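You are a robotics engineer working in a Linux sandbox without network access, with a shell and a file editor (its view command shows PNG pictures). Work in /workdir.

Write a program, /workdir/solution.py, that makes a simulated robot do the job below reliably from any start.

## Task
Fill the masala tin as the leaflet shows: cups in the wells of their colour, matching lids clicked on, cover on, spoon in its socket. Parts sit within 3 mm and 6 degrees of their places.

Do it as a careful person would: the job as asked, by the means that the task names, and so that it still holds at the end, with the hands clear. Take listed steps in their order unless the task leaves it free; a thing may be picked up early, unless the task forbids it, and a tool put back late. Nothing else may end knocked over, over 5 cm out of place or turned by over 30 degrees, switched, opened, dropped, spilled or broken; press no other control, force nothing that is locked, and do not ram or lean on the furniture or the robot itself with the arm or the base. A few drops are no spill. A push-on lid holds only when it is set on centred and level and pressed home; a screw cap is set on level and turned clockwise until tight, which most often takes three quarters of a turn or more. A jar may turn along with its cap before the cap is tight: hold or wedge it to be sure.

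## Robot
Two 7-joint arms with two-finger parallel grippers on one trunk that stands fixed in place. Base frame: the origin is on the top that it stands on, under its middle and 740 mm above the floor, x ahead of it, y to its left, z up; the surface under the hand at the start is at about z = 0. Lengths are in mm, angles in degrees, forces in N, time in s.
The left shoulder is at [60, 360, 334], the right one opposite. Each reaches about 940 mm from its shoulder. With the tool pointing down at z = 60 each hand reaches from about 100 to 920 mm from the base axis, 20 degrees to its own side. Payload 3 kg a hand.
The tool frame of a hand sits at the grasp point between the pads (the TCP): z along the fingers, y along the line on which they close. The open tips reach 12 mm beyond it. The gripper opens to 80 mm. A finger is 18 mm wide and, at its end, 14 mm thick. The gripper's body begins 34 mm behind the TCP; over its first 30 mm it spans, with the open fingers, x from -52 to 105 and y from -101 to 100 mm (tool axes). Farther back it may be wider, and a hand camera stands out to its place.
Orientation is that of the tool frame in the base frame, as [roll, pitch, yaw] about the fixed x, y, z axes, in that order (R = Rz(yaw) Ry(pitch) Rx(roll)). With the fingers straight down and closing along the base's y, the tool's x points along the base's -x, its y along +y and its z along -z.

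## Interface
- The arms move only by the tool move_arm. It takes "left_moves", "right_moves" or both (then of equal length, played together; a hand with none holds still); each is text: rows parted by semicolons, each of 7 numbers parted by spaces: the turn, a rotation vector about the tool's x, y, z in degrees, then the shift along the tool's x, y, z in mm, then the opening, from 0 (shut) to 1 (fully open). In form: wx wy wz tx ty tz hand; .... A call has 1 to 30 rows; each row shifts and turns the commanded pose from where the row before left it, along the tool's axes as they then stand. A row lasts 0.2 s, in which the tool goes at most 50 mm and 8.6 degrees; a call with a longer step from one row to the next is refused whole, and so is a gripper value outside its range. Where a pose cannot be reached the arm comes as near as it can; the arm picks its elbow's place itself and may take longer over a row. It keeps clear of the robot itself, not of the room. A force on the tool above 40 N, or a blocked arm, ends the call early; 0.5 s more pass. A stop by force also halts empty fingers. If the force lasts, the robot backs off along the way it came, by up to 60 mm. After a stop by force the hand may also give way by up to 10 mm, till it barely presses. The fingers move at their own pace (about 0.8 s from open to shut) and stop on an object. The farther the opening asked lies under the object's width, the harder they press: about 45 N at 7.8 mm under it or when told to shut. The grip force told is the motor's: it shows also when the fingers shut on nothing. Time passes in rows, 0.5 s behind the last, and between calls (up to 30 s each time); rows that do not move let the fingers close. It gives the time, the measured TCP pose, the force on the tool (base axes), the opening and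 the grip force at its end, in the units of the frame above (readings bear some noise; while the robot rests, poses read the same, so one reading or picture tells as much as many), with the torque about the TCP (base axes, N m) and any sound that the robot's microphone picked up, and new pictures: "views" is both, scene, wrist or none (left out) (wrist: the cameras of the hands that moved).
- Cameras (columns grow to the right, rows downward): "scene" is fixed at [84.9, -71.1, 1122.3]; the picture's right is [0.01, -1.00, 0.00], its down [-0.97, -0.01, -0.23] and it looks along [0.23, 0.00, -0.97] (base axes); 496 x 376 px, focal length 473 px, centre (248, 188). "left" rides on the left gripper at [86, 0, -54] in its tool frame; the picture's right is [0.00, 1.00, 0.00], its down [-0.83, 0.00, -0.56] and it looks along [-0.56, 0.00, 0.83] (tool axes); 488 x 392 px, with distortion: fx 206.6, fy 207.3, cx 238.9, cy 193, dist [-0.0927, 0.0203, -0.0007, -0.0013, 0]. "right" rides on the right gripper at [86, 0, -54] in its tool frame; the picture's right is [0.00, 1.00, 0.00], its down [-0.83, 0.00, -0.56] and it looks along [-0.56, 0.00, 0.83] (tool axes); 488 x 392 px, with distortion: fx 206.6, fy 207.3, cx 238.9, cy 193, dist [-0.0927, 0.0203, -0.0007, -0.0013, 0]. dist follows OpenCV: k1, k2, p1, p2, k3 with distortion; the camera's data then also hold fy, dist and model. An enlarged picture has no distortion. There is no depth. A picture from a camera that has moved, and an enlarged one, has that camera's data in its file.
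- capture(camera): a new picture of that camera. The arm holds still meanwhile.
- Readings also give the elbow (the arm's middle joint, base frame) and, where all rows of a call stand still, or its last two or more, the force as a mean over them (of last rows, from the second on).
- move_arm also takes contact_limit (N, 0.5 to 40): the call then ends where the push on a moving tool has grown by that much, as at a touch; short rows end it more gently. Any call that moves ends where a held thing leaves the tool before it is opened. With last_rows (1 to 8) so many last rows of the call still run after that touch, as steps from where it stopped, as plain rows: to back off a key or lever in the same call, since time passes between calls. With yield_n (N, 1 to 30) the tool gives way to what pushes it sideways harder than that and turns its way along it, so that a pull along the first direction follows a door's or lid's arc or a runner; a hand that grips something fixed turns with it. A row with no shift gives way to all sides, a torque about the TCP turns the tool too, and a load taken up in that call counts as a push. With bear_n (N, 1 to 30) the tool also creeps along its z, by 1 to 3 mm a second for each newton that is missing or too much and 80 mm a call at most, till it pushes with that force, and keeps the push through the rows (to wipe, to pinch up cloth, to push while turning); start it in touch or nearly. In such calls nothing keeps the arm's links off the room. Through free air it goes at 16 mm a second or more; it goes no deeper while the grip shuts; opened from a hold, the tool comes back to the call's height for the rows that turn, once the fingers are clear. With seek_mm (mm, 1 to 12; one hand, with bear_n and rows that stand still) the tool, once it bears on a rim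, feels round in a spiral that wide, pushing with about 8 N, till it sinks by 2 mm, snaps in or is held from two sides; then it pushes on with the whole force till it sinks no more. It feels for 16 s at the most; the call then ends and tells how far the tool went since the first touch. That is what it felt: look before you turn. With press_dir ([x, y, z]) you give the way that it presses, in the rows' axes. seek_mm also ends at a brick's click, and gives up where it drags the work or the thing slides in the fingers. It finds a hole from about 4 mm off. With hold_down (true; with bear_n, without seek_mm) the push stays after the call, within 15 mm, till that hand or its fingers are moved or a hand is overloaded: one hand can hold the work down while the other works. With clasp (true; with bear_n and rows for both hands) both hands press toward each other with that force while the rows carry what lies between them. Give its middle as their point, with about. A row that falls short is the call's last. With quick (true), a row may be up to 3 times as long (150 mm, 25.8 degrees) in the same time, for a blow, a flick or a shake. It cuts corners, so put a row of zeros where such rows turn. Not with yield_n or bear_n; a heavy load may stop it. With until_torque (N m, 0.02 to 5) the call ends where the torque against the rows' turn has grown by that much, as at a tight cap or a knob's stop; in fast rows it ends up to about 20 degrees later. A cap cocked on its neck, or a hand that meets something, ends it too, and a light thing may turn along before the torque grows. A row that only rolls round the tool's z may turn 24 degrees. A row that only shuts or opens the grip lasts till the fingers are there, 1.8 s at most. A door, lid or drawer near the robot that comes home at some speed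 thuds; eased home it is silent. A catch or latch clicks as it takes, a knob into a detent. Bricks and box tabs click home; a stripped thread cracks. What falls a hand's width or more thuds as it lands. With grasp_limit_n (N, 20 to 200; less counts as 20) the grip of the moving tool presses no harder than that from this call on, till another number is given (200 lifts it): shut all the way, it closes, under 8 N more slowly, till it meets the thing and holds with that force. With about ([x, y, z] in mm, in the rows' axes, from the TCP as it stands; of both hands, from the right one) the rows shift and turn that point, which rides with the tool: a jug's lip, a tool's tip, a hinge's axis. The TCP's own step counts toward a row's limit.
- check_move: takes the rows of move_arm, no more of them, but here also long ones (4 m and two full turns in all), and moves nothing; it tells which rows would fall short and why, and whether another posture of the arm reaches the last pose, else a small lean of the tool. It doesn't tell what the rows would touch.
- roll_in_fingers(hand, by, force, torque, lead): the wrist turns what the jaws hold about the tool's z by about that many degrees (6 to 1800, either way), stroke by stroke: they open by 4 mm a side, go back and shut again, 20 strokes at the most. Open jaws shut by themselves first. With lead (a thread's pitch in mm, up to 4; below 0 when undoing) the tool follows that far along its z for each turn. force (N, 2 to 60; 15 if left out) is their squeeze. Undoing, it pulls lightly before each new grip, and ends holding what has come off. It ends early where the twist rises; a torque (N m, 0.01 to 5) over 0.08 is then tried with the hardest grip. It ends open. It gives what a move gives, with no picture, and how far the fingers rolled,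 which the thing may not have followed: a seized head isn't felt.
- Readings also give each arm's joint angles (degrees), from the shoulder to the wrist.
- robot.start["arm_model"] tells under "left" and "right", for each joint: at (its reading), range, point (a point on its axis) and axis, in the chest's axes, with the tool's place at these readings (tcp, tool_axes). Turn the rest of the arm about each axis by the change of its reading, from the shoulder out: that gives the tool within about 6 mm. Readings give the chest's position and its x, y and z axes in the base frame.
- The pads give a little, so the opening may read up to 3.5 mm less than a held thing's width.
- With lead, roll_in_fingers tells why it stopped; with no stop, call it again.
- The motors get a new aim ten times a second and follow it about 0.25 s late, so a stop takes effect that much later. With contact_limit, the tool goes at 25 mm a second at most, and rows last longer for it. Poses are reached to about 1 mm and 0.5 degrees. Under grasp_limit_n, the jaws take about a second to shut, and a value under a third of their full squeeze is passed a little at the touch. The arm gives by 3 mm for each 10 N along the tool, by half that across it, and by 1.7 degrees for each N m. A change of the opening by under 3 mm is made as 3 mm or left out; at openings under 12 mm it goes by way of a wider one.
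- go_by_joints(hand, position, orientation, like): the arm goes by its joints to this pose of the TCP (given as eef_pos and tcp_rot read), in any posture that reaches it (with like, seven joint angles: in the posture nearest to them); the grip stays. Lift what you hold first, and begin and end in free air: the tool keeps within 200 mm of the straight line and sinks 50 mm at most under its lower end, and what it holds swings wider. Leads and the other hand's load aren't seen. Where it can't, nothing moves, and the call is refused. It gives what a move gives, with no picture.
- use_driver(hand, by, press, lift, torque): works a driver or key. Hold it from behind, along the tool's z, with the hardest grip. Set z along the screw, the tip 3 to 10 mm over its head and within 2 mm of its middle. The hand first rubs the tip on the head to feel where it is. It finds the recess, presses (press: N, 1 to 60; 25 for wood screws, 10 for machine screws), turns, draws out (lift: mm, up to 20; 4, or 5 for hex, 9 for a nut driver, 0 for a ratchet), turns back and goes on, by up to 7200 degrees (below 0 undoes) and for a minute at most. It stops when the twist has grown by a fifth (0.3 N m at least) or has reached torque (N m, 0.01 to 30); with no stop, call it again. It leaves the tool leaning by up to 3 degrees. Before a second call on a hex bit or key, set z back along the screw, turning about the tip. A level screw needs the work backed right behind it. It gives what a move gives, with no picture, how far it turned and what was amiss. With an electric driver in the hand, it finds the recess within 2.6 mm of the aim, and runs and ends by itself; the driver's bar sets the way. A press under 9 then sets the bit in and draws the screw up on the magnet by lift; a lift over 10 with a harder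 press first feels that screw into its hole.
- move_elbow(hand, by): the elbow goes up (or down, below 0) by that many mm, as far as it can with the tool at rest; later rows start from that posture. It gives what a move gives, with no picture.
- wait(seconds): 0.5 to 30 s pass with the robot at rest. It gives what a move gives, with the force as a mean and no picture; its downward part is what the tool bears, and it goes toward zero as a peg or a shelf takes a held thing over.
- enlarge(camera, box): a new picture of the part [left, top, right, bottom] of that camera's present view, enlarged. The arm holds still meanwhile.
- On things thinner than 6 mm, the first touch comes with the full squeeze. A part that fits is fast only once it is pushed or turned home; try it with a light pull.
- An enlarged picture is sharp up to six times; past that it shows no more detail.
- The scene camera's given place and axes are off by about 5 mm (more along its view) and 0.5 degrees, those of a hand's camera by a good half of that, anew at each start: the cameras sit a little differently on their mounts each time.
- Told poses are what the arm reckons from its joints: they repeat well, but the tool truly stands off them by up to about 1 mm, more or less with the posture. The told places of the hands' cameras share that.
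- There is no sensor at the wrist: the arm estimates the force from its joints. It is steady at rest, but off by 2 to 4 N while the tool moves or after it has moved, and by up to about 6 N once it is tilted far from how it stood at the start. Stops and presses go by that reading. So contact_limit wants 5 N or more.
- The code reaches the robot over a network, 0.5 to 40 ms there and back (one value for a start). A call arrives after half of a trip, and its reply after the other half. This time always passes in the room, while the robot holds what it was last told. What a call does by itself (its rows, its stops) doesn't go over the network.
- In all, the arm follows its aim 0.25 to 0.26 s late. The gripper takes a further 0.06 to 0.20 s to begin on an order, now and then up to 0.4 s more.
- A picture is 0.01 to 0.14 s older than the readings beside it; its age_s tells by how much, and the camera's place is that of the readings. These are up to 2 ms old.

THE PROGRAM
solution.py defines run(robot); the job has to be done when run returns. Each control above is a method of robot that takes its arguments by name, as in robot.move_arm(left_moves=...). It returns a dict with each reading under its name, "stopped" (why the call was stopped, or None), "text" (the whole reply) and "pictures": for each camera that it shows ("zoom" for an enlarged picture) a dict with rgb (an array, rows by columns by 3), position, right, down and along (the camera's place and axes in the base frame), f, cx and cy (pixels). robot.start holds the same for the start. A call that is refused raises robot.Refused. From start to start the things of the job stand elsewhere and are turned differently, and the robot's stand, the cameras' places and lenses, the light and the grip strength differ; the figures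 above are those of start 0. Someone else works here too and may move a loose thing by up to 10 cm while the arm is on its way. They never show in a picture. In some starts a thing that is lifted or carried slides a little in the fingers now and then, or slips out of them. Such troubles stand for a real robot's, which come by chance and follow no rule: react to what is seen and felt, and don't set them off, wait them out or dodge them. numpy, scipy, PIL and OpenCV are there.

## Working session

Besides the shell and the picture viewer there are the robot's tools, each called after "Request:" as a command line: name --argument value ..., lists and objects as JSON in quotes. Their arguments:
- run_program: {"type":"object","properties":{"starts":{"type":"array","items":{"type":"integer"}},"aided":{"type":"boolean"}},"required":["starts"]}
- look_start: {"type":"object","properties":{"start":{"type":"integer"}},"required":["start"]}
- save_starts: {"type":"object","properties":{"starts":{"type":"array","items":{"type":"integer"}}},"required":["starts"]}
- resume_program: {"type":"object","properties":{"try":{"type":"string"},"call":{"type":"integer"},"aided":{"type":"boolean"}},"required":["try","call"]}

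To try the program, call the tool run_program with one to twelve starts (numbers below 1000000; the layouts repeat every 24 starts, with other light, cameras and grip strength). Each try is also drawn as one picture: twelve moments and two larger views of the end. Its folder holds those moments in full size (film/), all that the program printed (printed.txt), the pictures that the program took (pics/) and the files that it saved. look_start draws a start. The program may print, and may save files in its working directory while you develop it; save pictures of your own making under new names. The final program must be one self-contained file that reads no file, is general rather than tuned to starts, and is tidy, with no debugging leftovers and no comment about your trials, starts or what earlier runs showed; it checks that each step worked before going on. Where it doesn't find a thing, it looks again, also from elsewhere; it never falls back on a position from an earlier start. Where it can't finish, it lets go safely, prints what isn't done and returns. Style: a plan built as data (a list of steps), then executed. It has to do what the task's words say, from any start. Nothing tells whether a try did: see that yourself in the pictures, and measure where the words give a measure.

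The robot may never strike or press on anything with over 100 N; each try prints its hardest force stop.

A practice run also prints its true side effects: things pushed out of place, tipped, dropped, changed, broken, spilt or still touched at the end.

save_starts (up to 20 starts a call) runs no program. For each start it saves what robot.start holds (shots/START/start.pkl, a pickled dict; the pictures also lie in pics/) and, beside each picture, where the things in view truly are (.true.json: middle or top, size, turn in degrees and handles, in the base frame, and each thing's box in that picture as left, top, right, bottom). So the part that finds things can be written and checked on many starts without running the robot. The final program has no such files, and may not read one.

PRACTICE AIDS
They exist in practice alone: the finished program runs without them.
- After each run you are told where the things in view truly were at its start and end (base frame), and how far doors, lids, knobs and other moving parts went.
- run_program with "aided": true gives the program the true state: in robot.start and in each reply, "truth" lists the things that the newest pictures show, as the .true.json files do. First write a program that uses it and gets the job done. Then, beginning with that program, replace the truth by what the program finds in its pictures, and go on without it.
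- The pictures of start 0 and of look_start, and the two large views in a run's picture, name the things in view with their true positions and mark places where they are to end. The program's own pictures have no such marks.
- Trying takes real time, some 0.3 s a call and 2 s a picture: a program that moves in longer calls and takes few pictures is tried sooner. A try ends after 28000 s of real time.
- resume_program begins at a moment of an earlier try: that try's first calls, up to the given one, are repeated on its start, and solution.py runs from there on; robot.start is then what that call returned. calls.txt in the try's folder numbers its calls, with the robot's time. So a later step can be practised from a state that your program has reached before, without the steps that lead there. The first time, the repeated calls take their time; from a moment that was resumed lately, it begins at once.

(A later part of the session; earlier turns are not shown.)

```bash
cd /workdir; cat src/70_job.py
```

```text
# -------------------------------------------------------------------- the job

# Rounds of places to look at the table from, for the left hand: x, y, z, the headings that will do, pitch.
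SURVEYS = [
    [(410, 130, 340, (0,), 0), (410, 130, 340, (0,), 34), (410, 480, 340, (0,), 34)],
    [(x, y, 260, (180, 135, 225, 90, 270, 0), 0) for x, y in ((250, 100), (250, 600), (480, 350), (480, 0))],
    [(x, y, 200, (270, 90, 315, 45, 180, 0), 15) for x, y in ((200, 50), (350, 300), (450, 560), (200, 620), (450, 100))],
]
TOUCH = 8.0                          # N at which a careful descent ends
ATTEMPTS = 10


class Job:
    """The steps of the plan, and the moves that they are made of."""

    def __init__(self, robot):
        self.arms = [Arm(robot, side) for side in SIDES]
        self.bench = Bench()
        self.planner = Planner(self.arms, self.bench)
        self.eyes = Eyes(self.arms, self.bench)

    # ---- getting about with an empty hand

    def travel(self, arm, goal):
        """Go to this posture: if need be after rising, and at a pinch leaving it to the robot to keep clear of itself."""
        for margin, rise in product((BODY_MARGIN, -BODY_MARGIN), (0, 50)):
            if rise and self.planner.is_clear(arm, [raised(arm.pose, rise)], None, arm.opening):
                arm.slide(raised(arm.pose, rise))
            route = self.planner.route(arm, goal, margin)
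            if route:
                for posture in route:
                    arm.swing(posture)
                return
        raise Trouble(f"no clear way for the {arm.side} arm")

    def park(self, arm):
        if np.abs(arm.joints - self.planner.parked[arm]).max() > 10:
            self.travel(arm, self.planner.parked[arm])

    def go(self, arm, posture):
        self.park(self.planner.other(arm))
        self.travel(arm, posture)

    def peek(self, arm, poses):
        """A list with a view from one of these poses; it is empty if none can be reached."""
        posture = self.planner.outlook(arm, np.array(poses, float))
        if posture is None:
            return []
        self.go(arm, posture)
        return [self.eyes.look(arm)]

    def survey(self, stations):
        views = []
        for arm in self.arms:
            self.park(self.planner.other(arm))
            arm.fingers(FULL_OPENING)
            for x, y, z, headings, pitch in stations:
                views += self.peek(arm, [(x, y, z, heading, pitch) * MIRROR[arm.side] for heading in headings])
        return views

    def look_round(self, arm, point, headings=(0, 90, 180, 270), height=130):
        """Views of a point from these sides."""
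        arm.fingers(FULL_OPENING)
        return [view for heading in headings for view in self.peek(
            arm, [(*(point[:2] - 20 * unit(heading + turn)), height + rise, heading + turn, 0)
                  for rise in (0, 50, 100) for turn in (0, 20, -20)])]

    def study_tin(self):
        """Look at the tin from all sides with both cameras; gives those views."""
        views = [view for arm in self.arms for view in self.look_round(arm, self.bench.tin.place)]
        self.eyes.calibrate(views)
        self.eyes.find_socket(views)
        return views

    def look_near(self, thing):
        """Look for a round thing about where it was last known to be, and once more if it shows off to the side."""
        for height in (170, 140):
            spot, views = thing.place, []
            for arm in sorted(self.arms, key=lambda arm: abs(length(spot[:2] - arm.chain.base) - 450)):
                if len(views) < 3:
                    views += self.look_round(arm, spot, height=height)
            thing.lost = len(views) < 2 or not self.eyes.find_fallen(views, thing)
            if thing.lost or not thing.place[2] or length((thing.place - spot)[:2]) < 30:
                return

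    def find_lost(self):
        """Look for what is lost, from more and more places."""
        for thing in self.bench.lost():
            if thing.place is not None and thing.kind in ("cup", "lid", "cover"):
                self.look_near(thing)
        for stations in SURVEYS:
            lost = self.bench.lost()
            if lost:
                self.eyes.find(self.survey(stations))
            if self.bench.tin in lost and not self.bench.tin.lost:
                self.study_tin()
        if self.bench.lost():
            raise Trouble(f"not found: {', '.join(thing.name for thing in self.bench.lost())}")

    # ---- taking and leaving things

    def approach(self, arm, thing, pose):
        if arm.slide(pose, touch=TOUCH):
            thing.lost = True
            raise Trouble(f"the hand met something over the {thing.name}")

    def take(self, thing, transfer):
        """Look at the thing from close by, grip it and lift it; gives the rest of the way."""
        arm, hold, kind = transfer.arm, transfer.hold, KINDS[thing.kind]
        self.planner.failed.append((arm, hold.hand(thing.facing([transfer.heading]))[0]))
        self.park(self.planner.other(arm))
        arm.fingers(kind.opening)
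        self.go(arm, transfer.posture)
        self.eyes.review(self.eyes.look_closely(arm, thing.middle, kind.zoom), thing)

        grasp, way = arm.unwound(hold.hand(thing.facing([transfer.heading]))[0]), arm.unwound(transfer.way)
        way[0, [0, 1, 3, 4]] = grasp[[0, 1, 3, 4]]
        descent = [backed(grasp, HOVER), grasp]
        if not self.planner.is_clear(arm, descent, thing, kind.opening) or not arm.in_reach([*descent, *way[:-1]]):
            raise Trouble(f"no room to take the {thing.name} that way")
        arm.slide(descent[0])
        arm.way_out = descent[0]
        self.approach(arm, thing, backed(grasp, LAST_LOOK, 0))
        if not self.eyes.confirm([self.eyes.look(arm)], thing, 5):
            raise Trouble(f"the {thing.name} isn't where it was")
        place = thing.facing([transfer.heading])[0]
        self.approach(arm, thing, arm.unwound(hold.hand(place)))
        if thing.kind == "spoon" and abs(wrap(place[3] - thing.place[3])) > 8:      # turn it into line, and let it settle
            arm.fingers(0)
            arm.fingers(kind.width + LOOSE)
        if not arm.grip(thing, place, kind.width):
            thing.lost = True
            raise Trouble(f"the {thing.name} wasn't between the fingers")
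        self.planner.failed.pop()
        arm.slide(way[0], shift=25)
        return way[1:]

    def let_go(self, arm):
        thing, arm.held = arm.held, None
        thing.place = arm.hold.place(arm.measured)
        arm.way_out = raised(arm.pose, max(30, FREE_HEIGHT - arm.pose[2]))
        arm.fingers(round(arm.width + LOOSE))
        arm.withdraw()

    def hand_over(self, giver):
        """The other hand takes the spoon by its bowl, so that it can hang straight down; gives that arm."""
        spoon, taker = giver.held, self.planner.other(giver)
        spoon.place = giver.hold.place(giver.measured)
        posture = self.planner.outlook(taker, backed(BY_THE_BOWL.hand(spoon.place), HOVER)[None], parked=False)
        if posture is None:
            raise Trouble("no room to hand the spoon over")
        views = self.eyes.look_closely(giver, spoon.place[:3], 1.5)[1:]
        taker.fingers(BOWL_WIDTH + 30)
        self.travel(taker, posture)
        taker.way_out = taker.pose
        self.eyes.in_hand(views + self.eyes.look_closely(taker, spoon.middle, 2.5), giver)
        if taker.slide(taker.unwound(BY_THE_BOWL.hand(spoon.place)), touch=TOUCH) or not taker.grip(spoon, spoon.place, BOWL_WIDTH):
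            raise Trouble("the spoon's bowl wasn't between the fingers")
        giver.held, giver.way_out = None, backed(giver.pose, 130)
        giver.fingers(KINDS["spoon"].opening)
        giver.withdraw()
        self.park(giver)
        return taker

    def set_down(self, arm, way):
        """Bring what the hand holds along the way to its end, and leave it on the table there."""
        thing, goal = arm.held, way[-1]
        arm.slide(*way[:-1])
        if not arm.slide(raised(goal, 12), shift=5, touch=TOUCH):
            arm.slide(raised(goal, -5), shift=3, touch=6)
        self.let_go(arm)
        thing.lost = thing.place[2] > 25
        thing.place[[2, 4]] = HANDLE_RADIUS * (thing.kind == "spoon"), 0

    def shift_aside(self, thing):
        transfer = self.planner.aside(thing)
        if transfer is None:
            self.planner.failed.clear()
            raise Trouble(f"no way to take the {thing.name}")
        self.set_down(transfer.arm, self.take(thing, transfer))

    # ---- seating things

    def aim(self, arm):
        """With the thing held over its seat, look at both; gives the hand's pose that seats it."""
        thing, tin = arm.held, self.bench.tin
        heading = arm.hold.place(arm.measured)[3]
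        seat = raised(self.bench.home(thing), KINDS[thing.kind].entry)
        views = self.eyes.look_closely(arm, (seat[:3] + arm.hold.place(arm.measured)[:3]) / 2, min(2.2, KINDS[thing.kind].zoom))
        self.eyes.in_hand(views, arm, may_slide=thing.kind != "spoon")
        if not self.eyes.confirm(views, tin):
            raise Trouble("the tin isn't where it was")
        goal = turned(self.bench.home(thing), [heading])[0]
        if thing.kind == "lid":
            cup = self.bench.things[f"{thing.spice} cup"]
            sight = self.eyes.sight(views, cup).search((3, 3, 0, 0, 0)).refine((2, 2, 1, 0, 0))
            goal[:2] = (goal[:2] + sight.place[:2]) / 2
        elif thing.kind == "spoon":
            goal[:2] += self.eyes.sight(views, tin, shape="socket").refine((2, 2, 0, 0, 0)).place[:2] - tin.place[:2]
        return arm.hold.hand(goal)

    def lower_in(self, arm, goal):
        """Bring the held thing down into its seat, feeling for it if need be; tells whether it went home."""
        kind = arm.held.kind
        entry, lid = KINDS[kind].entry, kind == "lid"
        arm.slide(np.r_[goal[:2], arm.pose[2], goal[3:]], shift=20)
        if arm.slide(raised(goal, entry + 4), shift=5, touch=TOUCH) and arm.measured[2] > goal[2] + entry + 6:
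            return False
        arm.snapped = False
        arm.slide(raised(goal, -3), shift=2.5, touch=TOUCH)
        if arm.measured[2] > goal[2] + 3:
            arm.press(28 if lid else 12, seek=5)
        for force in (28, 34):
            if lid and not arm.snapped and arm.measured[2] < goal[2] + 3:
                arm.press(force)
        return arm.snapped if lid else arm.measured[2] < goal[2] + 3

    def is_home(self, views, thing):
        sight = self.eyes.sight(views, thing).search((3, 3, 0, 0, 0)).refine((2, 2, 0, 0, 0))
        return sight.score > DOUBTFUL and length((sight.place - thing.place)[:2]) < 5.5

    # ---- the steps

    def draw_back(self):
        for arm in self.arms:
            arm.slide(np.array([min(arm.pose[0], 440), arm.pose[1], 340, 0, 0]))

    def study(self):
        """Find the leaflet and the tin, calibrate both cameras on the tin, then find all the parts."""
        views = self.survey(SURVEYS[0])
        self.eyes.find_leaflet(views)
        self.eyes.find(views, ("cover", "tin"))
        if self.bench.tin.lost:
            raise Trouble("the tin wasn't found")
        close = self.study_tin()
        self.eyes.read_wells(close)
        self.bench.things["cover"].lost = True
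        self.eyes.find(views + close[::2])
        self.find_lost()

    def lay_ready(self, name):
        """Lay a thing where it can still be taken when the tin is full."""
        thing = self.bench.things[name]
        self.find_lost()
        transfer = None if self.planner.is_handy(thing) else self.planner.aside(thing)
        if transfer:
            self.set_down(transfer.arm, self.take(thing, transfer))

    def seat(self, name):
        thing = self.bench.things[name]
        self.find_lost()
        for _ in range(3):
            transfer = self.planner.homeward(thing)
            if transfer:
                break
            self.shift_aside(thing)
        else:
            raise Trouble(f"no way to bring the {name} home")
        arm, way = transfer.arm, self.take(thing, transfer)
        if thing.kind == "spoon":
            arm.slide(*way)
            arm = self.hand_over(arm)
            way = self.planner.onward(arm, self.bench.home(thing)[None])
            if way is None:
                raise Trouble("no way on with the spoon")
        arm.slide(*way[:-1])
        for _ in range(3):
            goal = self.aim(arm)
            if self.lower_in(arm, goal):
                break
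            arm.slide(np.r_[goal[:2], way[-2, 2], goal[3:]], shift=10)
        else:
            raise Trouble(f"the {name} wouldn't go home")
        self.let_go(arm)
        thing.home = True
        self.bench.put(thing, self.bench.home(thing))
        if thing.kind != "spoon" and not self.is_home([self.eyes.look(arm)], thing):
            views = self.look_round(arm, thing.place)
            if not (self.eyes.confirm(views, self.bench.tin, 12) and self.is_home(views, thing)):
                thing.home, thing.lost = False, True
                raise Trouble(f"the {name} doesn't sit right")

    def clear_away(self):
        for arm in self.arms:
            self.park(arm)

    # ---- when a step has failed

    def recover(self):
        """Leave both hands empty and in free air."""
        for arm in self.arms:
            if arm.slipped:
                thing, arm.held = arm.held, None
                thing.place, thing.lost = np.r_[arm.measured[:2], 0, 0, 0], True
                arm.way_out = raised(arm.pose, max(10, 150 - arm.pose[2]))
            elif arm.held:
                self.set_down(arm, self.planner.put_away(arm))
            arm.withdraw()


LEAFLET_CUPS = ("masala", "fennel", "chilli", "turmeric", "coriander", "cumin", "mustard")
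LEAFLET_LIDS = ("fennel", "chilli", "turmeric", "masala", "coriander", "cumin", "mustard")

PLAN = [
    ("draw the hands back", Job.draw_back),
    ("find the parts", Job.study),
    ("lay the spoon ready", Job.lay_ready, "spoon"),
    *((f"{spice} cup into its well", Job.seat, f"{spice} cup") for spice in LEAFLET_CUPS),
    *((f"{spice} lid onto its cup", Job.seat, f"{spice} lid") for spice in LEAFLET_LIDS),
    ("cover onto the tin", Job.seat, "cover"),
    ("spoon into its socket", Job.seat, "spoon"),
    ("hands clear", Job.clear_away),
]


def attempt(job, title, step, *arguments):
    """Do a step, trying again after trouble; tells whether it got done."""
    for _ in range(ATTEMPTS):
        try:
            job.recover()
            step(job, *arguments)
            return True
        except Trouble as trouble:
            print(f"{title}: {trouble}")
    return False


def run(robot):
    job = Job(robot)
    for done, step in enumerate(PLAN):
        if not attempt(job, *step):
            attempt(job, "hands clear", Job.clear_away)
            print("Not done:", "; ".join(title for title, *_ in PLAN[done:]))
            return
    print("The masala tin is filled and closed.")
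```

```bash
cd /workdir; cat src/50_view.py src/55_chart.py
```

```text
# ------------------------------------------------------- pictures and outlines

CLEAR_EDGE = 0.05                    # a step in tone that stands out of the grain


class View:
    """One picture of a hand's camera: where points fall in it, what hides them, and its edges."""

    def __init__(self, picture, arm, spheres):
        self.arm, self.spheres = arm, spheres
        self.size = np.array(picture["rgb"].shape[1::-1])
        self.told = np.array(picture["position"], float)
        self.axes = np.array([picture["right"], picture["down"], picture["along"]], float)
        self.focal = np.array([picture["f"], picture.get("fy", picture["f"])])
        self.centre = np.array([picture["cx"], picture["cy"]]) - 0.5
        self.lens = picture.get("dist", np.zeros(5))
        # Tones are logarithms of the colours, so that an edge is as strong in the shade as in the light.
        self.tone = np.log(cv2.GaussianBlur(picture["rgb"].astype(np.float32), (0, 0), 0.7) + 18)
        self.cast, self.tensors = np.zeros(3), {}

    @property
    def eye(self):
        return self.told + self.arm.mount @ self.axes

    def project(self, points):
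        """Pixels of points; those that the lens doesn't take in fall far outside the picture."""
        local = (points - self.eye) @ self.axes.T
        depth = np.maximum(local[..., 2], 1e-3)
        x, y = local[..., 0] / depth, local[..., 1] / depth
        k1, k2, p1, p2, _ = self.lens
        r2 = x * x + y * y
        gain = 1 + r2 * (k1 + k2 * r2)
        pixels = np.stack([x * gain + 2 * p1 * x * y + p2 * (r2 + 2 * x * x),
                           y * gain + 2 * p2 * x * y + p1 * (r2 + 2 * y * y)], -1) * self.focal + self.centre
        return np.where(r2[..., None] < 3.5, pixels, -1e3)

    def normals(self, points, tangents):
        """Pixels of an outline's points, and the outline's normals there."""
        pixels = self.project(points)
        along = self.project(points + 0.1 * tangents) - pixels
        return pixels, along[..., ::-1] * (1, -1) / (length(along)[..., None] + 1e-9)

    def scale(self, point):
        """Pixels to the mm at this point."""
        return self.focal[0] / length(point - self.eye)

    def sees(self, points, tubes=(), leaflet=None):
        """Which points lie in the picture, hidden neither by the robot nor by tubes (x, y, bore, radius, bottom, top)."""
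        pixels, rays = self.project(points), self.eye - points
        clear = np.all((pixels > 2) & (pixels < self.size - 3), -1)
        towards = self.eye - self.spheres[:, :3]
        share = np.clip(rays @ towards.T / (rays * rays).sum(-1)[..., None], 0, 1)
        missed = (towards * towards).sum(1) - share * (2 * rays @ towards.T - share * (rays * rays).sum(-1)[..., None])
        clear &= np.all(missed > self.spheres[:, 3] ** 2, -1)
        for x, y, bore, radius, bottom, top in tubes:
            low, high = (np.clip((z - points[..., 2]) / rays[..., 2], 0, 1)[..., None] for z in (bottom + 0.5, top - 0.5))
            first, last = (points[..., :2] - (x, y) + share * rays[..., :2] for share in (low, high))
            span = last - first
            nearest = first + span * np.clip(-(first * span).sum(-1) / ((span * span).sum(-1) + 1e-9), 0, 1)[..., None]
            clear &= ((low == high)[..., 0] | (length(nearest) > radius - 0.7)
                      | (np.maximum(length(first), length(last)) < bore + 0.7))
        if leaflet is not None:
            for share in np.linspace(0, 0.7, 15):
                clear &= leaflet.gap(at_height(points + share * rays, 0)) > 8
        return clear

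    def edginess(self, pixels, normals, blur):
        """How clearly an edge runs across these normals, from -1 (it runs along them) to 1."""
        if blur not in self.tensors:
            self.tensors[blur] = edge_field(self.tone, blur)
        field = sample(self.tensors[blur], pixels)
        return field[..., 0] * (normals[..., 0] ** 2 - normals[..., 1] ** 2) + field[..., 1] * 2 * normals.prod(-1)

    def nearest_edges(self, pixels, normals, reach):
        """How many pixels along each normal the likeliest edge lies, and how much to make of it."""
        steps = np.arange(-int(2 * reach) - 2, int(2 * reach) + 3) / 2
        profiles = sample(self.tone, pixels[:, None] + steps[:, None] * normals[:, None])
        slopes, steps = length(profiles[:, 4:] - profiles[:, :-4]), steps[2:-2]
        peaks = np.zeros_like(slopes)
        peaks[:, 1:-1] = slopes[:, 1:-1] * (slopes[:, 1:-1] >= np.maximum(slopes[:, 2:], slopes[:, :-2]))
        peaks = peaks ** 2 / (peaks ** 2 + (3 * CLEAR_EDGE) ** 2) * (1 - (steps / (reach + 0.5)) ** 2) ** 2
        return steps[peaks.argmax(1)], peaks.max(1)

    def tones(self, points, tubes=(), leaflet=None):
        """The tones at those of the points that it sees."""
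        points = points[self.sees(points, tubes, leaflet)]
        return sample(self.tone, self.project(points)) if len(points) else np.zeros((0, 3))

    def balance(self, tubes, leaflet):
        """Take the camera's cast and exposure out of the tones, by what the bare table looks like."""
        table = at_height(np.array(list(product(range(100, 600, 15), range(-600, 600, 15)))), 0)
        tones = self.tones(table[length(table - self.eye) < 2.5 * self.eye[2]], tubes, leaflet)
        self.cast = np.median(tones if len(tones) > 20 else self.tone.reshape(-1, 3), 0)
        self.tone -= self.cast


def sample(image, pixels):
    flat = pixels.reshape(-1, pixels.shape[-2], 2).astype(np.float32)
    return cv2.remap(image, flat, None, cv2.INTER_LINEAR, borderMode=cv2.BORDER_REPLICATE).reshape(*pixels.shape[:-1], -1)


def edge_field(tone, blur):
    """Edges as vectors at twice their normal's angle: near 1 long where they are clear, near 0 in grain."""
    smooth = cv2.GaussianBlur(tone, (0, 0), blur)
    gx, gy = (cv2.Sobel(smooth, -1, *order, scale=blur / 8) for order in ((1, 0), (0, 1)))
    xx, yy, xy = (gx * gx).sum(-1), (gy * gy).sum(-1), (gx * gy).sum(-1)
    return np.dstack([xx - yy, 2 * xy]) / (xx + yy + CLEAR_EDGE ** 2)[..., None]


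def circle(radius, z, centre=(0, 0), spacing=3.0):
    """Points (with their tangents beside them) round a level circle."""
    angles = np.linspace(0, 360, max(12, int(2 * np.pi * radius / spacing)), endpoint=False)
    return np.hstack([at_height(radius * unit(angles) + centre, z), at_height(unit(angles + 90), 0)])


def line(first, last, spacing=3.0):
    first, last = np.array(first, float), np.array(last, float)
    points = np.linspace(first, last, int(length(last - first) / spacing) + 2)
    return np.hstack([points, np.broadcast_to((last - first) / length(last - first), points.shape)])


def flanks(radius, first, last, eye):
    """The two edges of a rod between these points, as seen from the eye."""
    first, last = np.array(first, float), np.array(last, float)
    axis = (last - first) / length(last - first)
    towards = eye - first - (eye - first) @ axis * axis
    if length(towards) < 1.3 * radius:
        return np.zeros((0, 6))
    near, towards = radius / length(towards), towards / length(towards)
    offsets = [radius * (near * towards + side * np.sqrt(1 - near ** 2) * np.cross(axis, towards)) for side in (-1, 1)]
    return np.vstack([line(first + offset, last + offset) for offset in offsets])


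def halves(radius, z, eye, centre=(0, 0), spacing=3.0):
    """The part of a level circle that faces the eye, and the part that faces away."""
    points = circle(radius, z, centre, spacing)
    near = ((eye[:2] - points[:, :2]) * (points[:, :2] - centre)).sum(1) > 0
    return points[near], points[~near]


def outline_of(kind, eye):
    """The edges of a kind of thing that show from an eye at this point, both in the thing's axes."""
    if kind == "cup":
        parts = [flanks(CUP_RADIUS, (0, 0, 3), (0, 0, CUP_HEIGHT - 3), eye), *halves(CUP_RADIUS - 0.2, 0.3, eye)[:1 + (eye[2] < -10)]]
        parts += ([circle(CUP_LIP, CUP_HEIGHT), circle(CUP_LIP - 1.5, CUP_HEIGHT - 1.3, spacing=5)] if eye[2] > CUP_HEIGHT + 10
                  else [halves(CUP_RADIUS - 0.5, CUP_HEIGHT, eye)[0]])
    elif kind == "lid":
        top = circle(LID_RADIUS, LID_TOP)
        parts = [top[top[:, :2] @ unit(bearing(eye)) > -0.88 * LID_RADIUS], halves(LID_RADIUS - 0.2, LID_PLUG, eye, spacing=2)[0],
                 halves(LID_KNOB, LID_HEIGHT - 0.2, eye, spacing=2)[1], halves(LID_KNOB, LID_HEIGHT - 1.5, eye, spacing=2)[0]]
    elif kind == "cover":
        parts = [circle(COVER_WINDOW, COVER_TOP + 0.2, spacing=6), circle(COVER_RADIUS - 1.2, COVER_TOP - 0.3, spacing=6),
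                 halves(COVER_KNOB - 0.5, COVER_HEIGHT - 0.5, eye)[1]]
    elif kind == "spoon":
        bowl = circle(1, 0, spacing=0.25) * (BOWL_LENGTH / 2, BOWL_WIDTH / 2, 1, BOWL_LENGTH, BOWL_WIDTH, 1)
        bowl[:, 3:] /= length(bowl[:, 3:])[:, None]
        parts = [flanks(np.interp(along + 5, *TAPER), (along, 0, 0), (along + 9, 0, 0), eye) for along in range(-38, 23, 12)]
        end = circle(HANDLE_RADIUS - 0.3, HANDLE_END + 0.3, spacing=2)[:, [2, 0, 1, 5, 3, 4]]
        parts += [end[end[:, 1:3] @ unit(bearing(eye[1:])) * np.sign(eye[0] - HANDLE_END) > 1.5],
                  bowl[bowl[:, 0] > -0.45 * BOWL_LENGTH] + (BOWL_MIDDLE, 0, BOWL_RIM, 0, 0, 0)]
    elif kind == "socket":
        parts = [circle(radius, SOCKET_TOP, (SOCKET_ARM, 0), 2) for radius in (SOCKET_RADIUS, SOCKET_BORE)]
    elif kind == "closed tin":
        parts = [outline_of("tin", eye), outline_of("cover", eye - (0, 0, TIN_LEDGE)) + (0, 0, TIN_LEDGE, 0, 0, 0)]
    else:
        parts = [outline_of("socket", eye)] + [circle(radius, RIM_TOP, spacing=6) for radius in (RIM_RADIUS, RIM_BORE)]
        parts += [circle(WELL_RADIUS, WELL_TOP, centre, 4) for centre in WELLS]
        parts += [halves(LABEL_RADIUS, WELL_FLOOR + 0.5, eye, centre, 4)[1] for centre in WELLS]
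    return np.vstack(parts)


def patches_of(thing, eye):
    """Patches (points in the thing's axes) whose colour tells the thing, each with the tone that it should have."""
    if thing.kind == "lid":
        return [(np.vstack([ring(radius, LID_TOP, 16) for radius in (15, 20)]), PAINTS[thing.spice][0])]
    if thing.kind == "cup":
        wall = np.vstack([ring(CUP_RADIUS, z, 24) for z in (14, 22, 30, 36)])
        facing = (wall[:, :2] * (eye - wall)[:, :2]).sum(1) > 0.2 * CUP_RADIUS * length(eye - wall)
        mouth = np.vstack([ring(radius, CUP_HEIGHT, 10) for radius in (5, 11)])
        return list(zip((wall[facing], mouth[mouth[:, 2] + 30 < eye[2]]), PAINTS[thing.spice][1:]))
    if thing.kind == "spoon":
        return [(line((-35, y, z), (25, y, z))[:, :3], tone) for y, z, tone in ((0, 4, WOOD), (-20, -6, 0), (20, -6, 0))]
    return []


def tone_gap(seen, expected):
    """How unlike two tones are; light and shade count for little."""
    gap = np.asarray(seen) - expected
    return length(gap - 0.7 * gap.mean(-1, keepdims=True))


def placed(outline, axes, origin):
    """An outline's points and tangents in the base frame, for one frame of a thing or a batch of them."""
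    axes = np.swapaxes(axes, -1, -2)
    return outline[:, :3] @ axes + origin[..., None, :], outline[:, 3:] @ axes


class Sight:
    """The edges of a thing at about this place that some views should show, and their fit to the pictures."""

    def __init__(self, views, kind, place, tubes=(), leaflet=None):
        self.kind, self.place, self.parts, self.share = kind, np.array(place, float), [], 0.0
        self.hiding = tubes, leaflet
        axes, origin = self.frame(self.place)
        for view in views:
            outline = outline_of(kind, (view.eye - origin) @ axes)
            points = placed(outline, axes, origin)[0]
            shown = view.sees(points, tubes, leaflet)
            self.share = max(self.share, shown.mean())
            if shown.sum() > 8:
                self.parts.append((view, outline[shown], view.scale(points[shown].mean(0))))
        self.lever = np.r_[1, 1, 1, 2 * [np.radians(np.sqrt(outline[:, :3].var(0).sum()))]]

    def frame(self, places):
        """The thing's axes and origin at these places."""
        return thing_axes(places), places[..., :3]

    def match(self, places, step=0.0):
        """How well the edges lie on the pictures' at these places (which are step mm apart), up to 1."""
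        total, count = np.zeros(places.shape[:-1]), 0
        for view, outline, scale in self.parts:
            blur = 2 ** (np.round(2 * np.log2(max(1, 0.6 * step * scale))) / 2)
            outline = outline[::1 + len(outline) // 90] if step else outline
            total += view.edginess(*view.normals(*placed(outline, *self.frame(places))), blur).sum(-1)
            count += len(outline)
        return total / max(count, 1)

    @property
    def score(self):
        return float(self.match(self.place))

    def misfit(self, thing):
        """How far the colours here are from the thing's."""
        (axes, origin), gaps = self.frame(self.place), []
        for patch in zip(*[patches_of(thing, (view.eye - origin) @ axes) for view, _, _ in self.parts]):
            tones = np.vstack([view.tones(origin + points @ axes.T, *self.hiding)
                               for (view, _, _), (points, _) in zip(self.parts, patch)])
            if len(tones) > 4:
                gaps.append(tone_gap(np.median(tones, 0), patch[0][1]))
        return max(gaps, default=1.0 if thing.spice else 0.0)

    def search(self, span):
        """Go to the best place within this span of each of its five numbers, from coarse to fine."""
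        span = np.array(span, float)
        extents = (2 * span * self.lever)[span > 0]
        step = max(1.5, (extents.prod() / 2500) ** (1 / len(extents)))
        counts = 2 * np.ceil(span * self.lever / step).astype(int) + 1
        places = self.place + np.array(list(product(*map(np.linspace, -span, span, counts))))
        around = np.array(list(product(*[(-1, 0, 1) if free else (0,) for free in span]))) / self.lever
        while True:
            places = places[np.argsort(-self.match(places, step))[:600 // len(around) // 4 + 4]]
            if step <= 1.5:
                self.place = places[0]
                return self
            step /= 2
            places = (places[:, None] + step * around).reshape(-1, 5)

    def refine(self, spread):
        """Pull the edges onto those near them; spread tells how far each number of the place may be off."""
        guess, spread = self.place, np.array(spread, float)
        for reach in (2.2, 1.6, 1.2, 0.9, 0.7, 0.6):
            stiffness, pull = np.eye(5), (guess - self.place) / (spread + 1e-9)
            for view, outline, scale in self.parts:
                pixels, normals = view.normals(*placed(outline, *self.frame(self.place)))
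                offsets, weights = view.nearest_edges(pixels, normals, max(reach * scale, 1.5))
                nudged = view.project(placed(outline, *self.frame(self.place + 0.05 * np.eye(5)))[0])
                rates = ((nudged - pixels) * normals).sum(-1).T / (0.05 * scale) * spread
                weighted = rates.T * weights * min(scale, 2.5) ** 2 / 2
                stiffness, pull = stiffness + weighted @ rates, pull + weighted @ offsets / scale
            self.place = self.place + np.linalg.solve(stiffness, pull) * spread
        return self


class Slant(Sight):
    """A Sight of a round thing that may lean any way: its numbers are the middle of its top and two angles of lean."""

    def frame(self, places):
        leans = at_height(places[..., 3:], 0)
        axes = Rotation.from_rotvec(leans.reshape(-1, 3), degrees=True).as_matrix().reshape(*leans.shape, 3)
        return axes, places[..., :3] - KINDS[self.kind].top * axes[..., 2]

    def settled(self, views, span, spread):
        """The best fit within this span, with the edges that show from there."""
        return Slant(views, self.kind, copy(self).search(span).place, *self.hiding).refine(spread)

    def reversed(self, views):
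        """The same shape with its ends swapped."""
        lean = self.place[3:]
        return Slant(views, self.kind, np.r_[self.frame(self.place)[1], lean - 180 * lean / length(lean)], *self.hiding)

    @property
    def resting(self):
        """The thing's place in the usual terms."""
        (axes, origin), lean = self.frame(self.place), length(self.place[3:])
        return np.r_[origin, bearing(axes[:2, 2]), lean] if lean else np.r_[origin[:2], origin[2] * (origin[2] > 3), 0, 0]


# ------------------------------------------------------ the table from above

CELL = 2.0
CHART = np.stack(np.meshgrid(np.arange(-60, 740, CELL), np.arange(-700, 700, CELL), indexing="ij"), -1)
STEEPEST = 1.9                       # how far out a camera is heeded, for each mm of its height


def stamp(points, values):
    """A kernel with these values at these points (mm from its middle)."""
    reach = int(np.abs(points).max() / CELL) + 3
    kernel = np.zeros((2 * reach + 1, 2 * reach + 1), np.float32)
    np.add.at(kernel, tuple(np.rint(points / CELL).astype(int).T + reach), values)
    return cv2.GaussianBlur(kernel, (0, 0), 0.5)


def correlate(image, points, values):
    return cv2.filter2D(image, -1, stamp(points, values), borderType=cv2.BORDER_CONSTANT)


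def likeness(image, points, values):
    """How closely the image follows these values at these points from each cell, up to 1."""
    values = (values - values.mean()) / values.std()
    mean, square, common = (correlate(*pair) / len(points) for pair in (
        (image, points, 1), (image ** 2, points, 1), (image, points, values)))
    return common / np.sqrt(np.maximum(square - mean ** 2, 0) + 0.015 ** 2)


class Chart:
    """What some views show together on level planes; an edge that lies in a plane falls on the same cells in all."""

    def __init__(self, views, tubes=(), leaflet=None):
        self.views, self.tubes, self.leaflet = views, tubes, leaflet
        self.levels = {}

    def layers(self, z):
        """For each view, its tones on this plane and where it sees the plane."""
        coarse = at_height(CHART[2::5, 2::5], z)
        for view in self.views:
            seen = length(coarse[..., :2] - view.eye[:2]) < STEEPEST * (view.eye[2] - z)
            seen[seen] = view.sees(coarse[seen], self.tubes, self.leaflet)
            seen = cv2.resize(seen.astype(np.float32), None, fx=5, fy=5) > 0.7
            pixels = np.zeros(CHART.shape, np.float32)
            near = maximum_filter(seen, 9)
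            pixels[near] = view.project(at_height(CHART[near], z))
            yield sample(view.tone, pixels), seen

    def level(self, z):
        """The views' mean edge field on this plane, and where any of them sees it."""
        if z not in self.levels:
            total, count = np.zeros(CHART.shape, np.float32), np.zeros(CHART.shape[:2], np.float32)
            for tones, seen in self.layers(z):
                total += edge_field(tones, 1.0) * seen[..., None]
                count += seen
            self.levels[z] = total / np.maximum(count, 1)[..., None], np.minimum(count, 1)
        return self.levels[z]

    def bareness(self):
        """1 where some view shows the bare table's colour, -1 where none does, 0 where none looks."""
        bare = np.full(CHART.shape[:2], -1, np.float32)
        for tones, seen in self.layers(0):
            tinge = length(tones - tones.mean(-1, keepdims=True))
            bare = np.where(seen, np.maximum(bare, np.exp(-(tinge / 0.15) ** 2)), bare)
        return np.where(bare < 0, 0, 2 * bare - 1).astype(np.float32)

    def warmth(self, z):
        """How much redder and less blue each cell is than those round it; wood stands out of the table by that."""
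        total, count = np.zeros((2, *CHART.shape[:2]), np.float32)
        for tones, seen in self.layers(z):
            warmth, seen = tones[..., 0] - tones[..., 2], seen.astype(np.float32)
            round_it = cv2.blur(warmth * seen, (41, 41)) / (cv2.blur(seen, (41, 41)) + 1e-6)
            total += np.clip(warmth - round_it, -0.2, 0.2) * seen
            count += seen
        return total / np.maximum(count, 1)

    def tint(self, z, tone):
        """How nearly the cells round each have this tone in all the views, up to 1."""
        total, count = np.zeros((2, *CHART.shape[:2]), np.float32)
        for tones, seen in self.layers(z):
            total += np.exp(-(tone_gap(tones, tone) / 0.35) ** 2) * seen
            count += seen
        return cv2.GaussianBlur(total / np.maximum(count, 2), (0, 0), 12 / CELL)

    def scores(self, edges, heading):
        """How well level edges match when they are laid at each cell."""
        points, tangents = placed(edges, thing_axes(np.array([0, 0, 0, heading, 0.0])), np.zeros(3))
        total = seen = 0
        for z in np.unique(edges[:, 2]):
            field, shown = self.level(z)
            at = points[edges[:, 2] == z, :2]
            angles = 2 * (bearing(tangents[edges[:, 2] == z]) + 90)
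            total += correlate(field[..., 1], at, unit(angles)[:, 1]) - correlate(field[..., 0], at, unit(angles)[:, 0])
            seen += correlate(shown, at, 1)
        return total / np.maximum(seen, 0.7 * len(edges))


def peaks(scores, headings, least, most):
    """The places at which scores(heading) is highest, the best first."""
    best, facing = np.zeros((2, *CHART.shape[:2]))
    for heading in headings:
        score = scores(heading)
        facing[score > best] = heading
        best = np.maximum(best, score)
    cells = map(tuple, np.argwhere((best == maximum_filter(best, 13)) & (best > least)))
    return [np.r_[CHART[cell], 0, facing[cell], 0] for cell in sorted(cells, key=lambda cell: -best[cell])[:most]]
```

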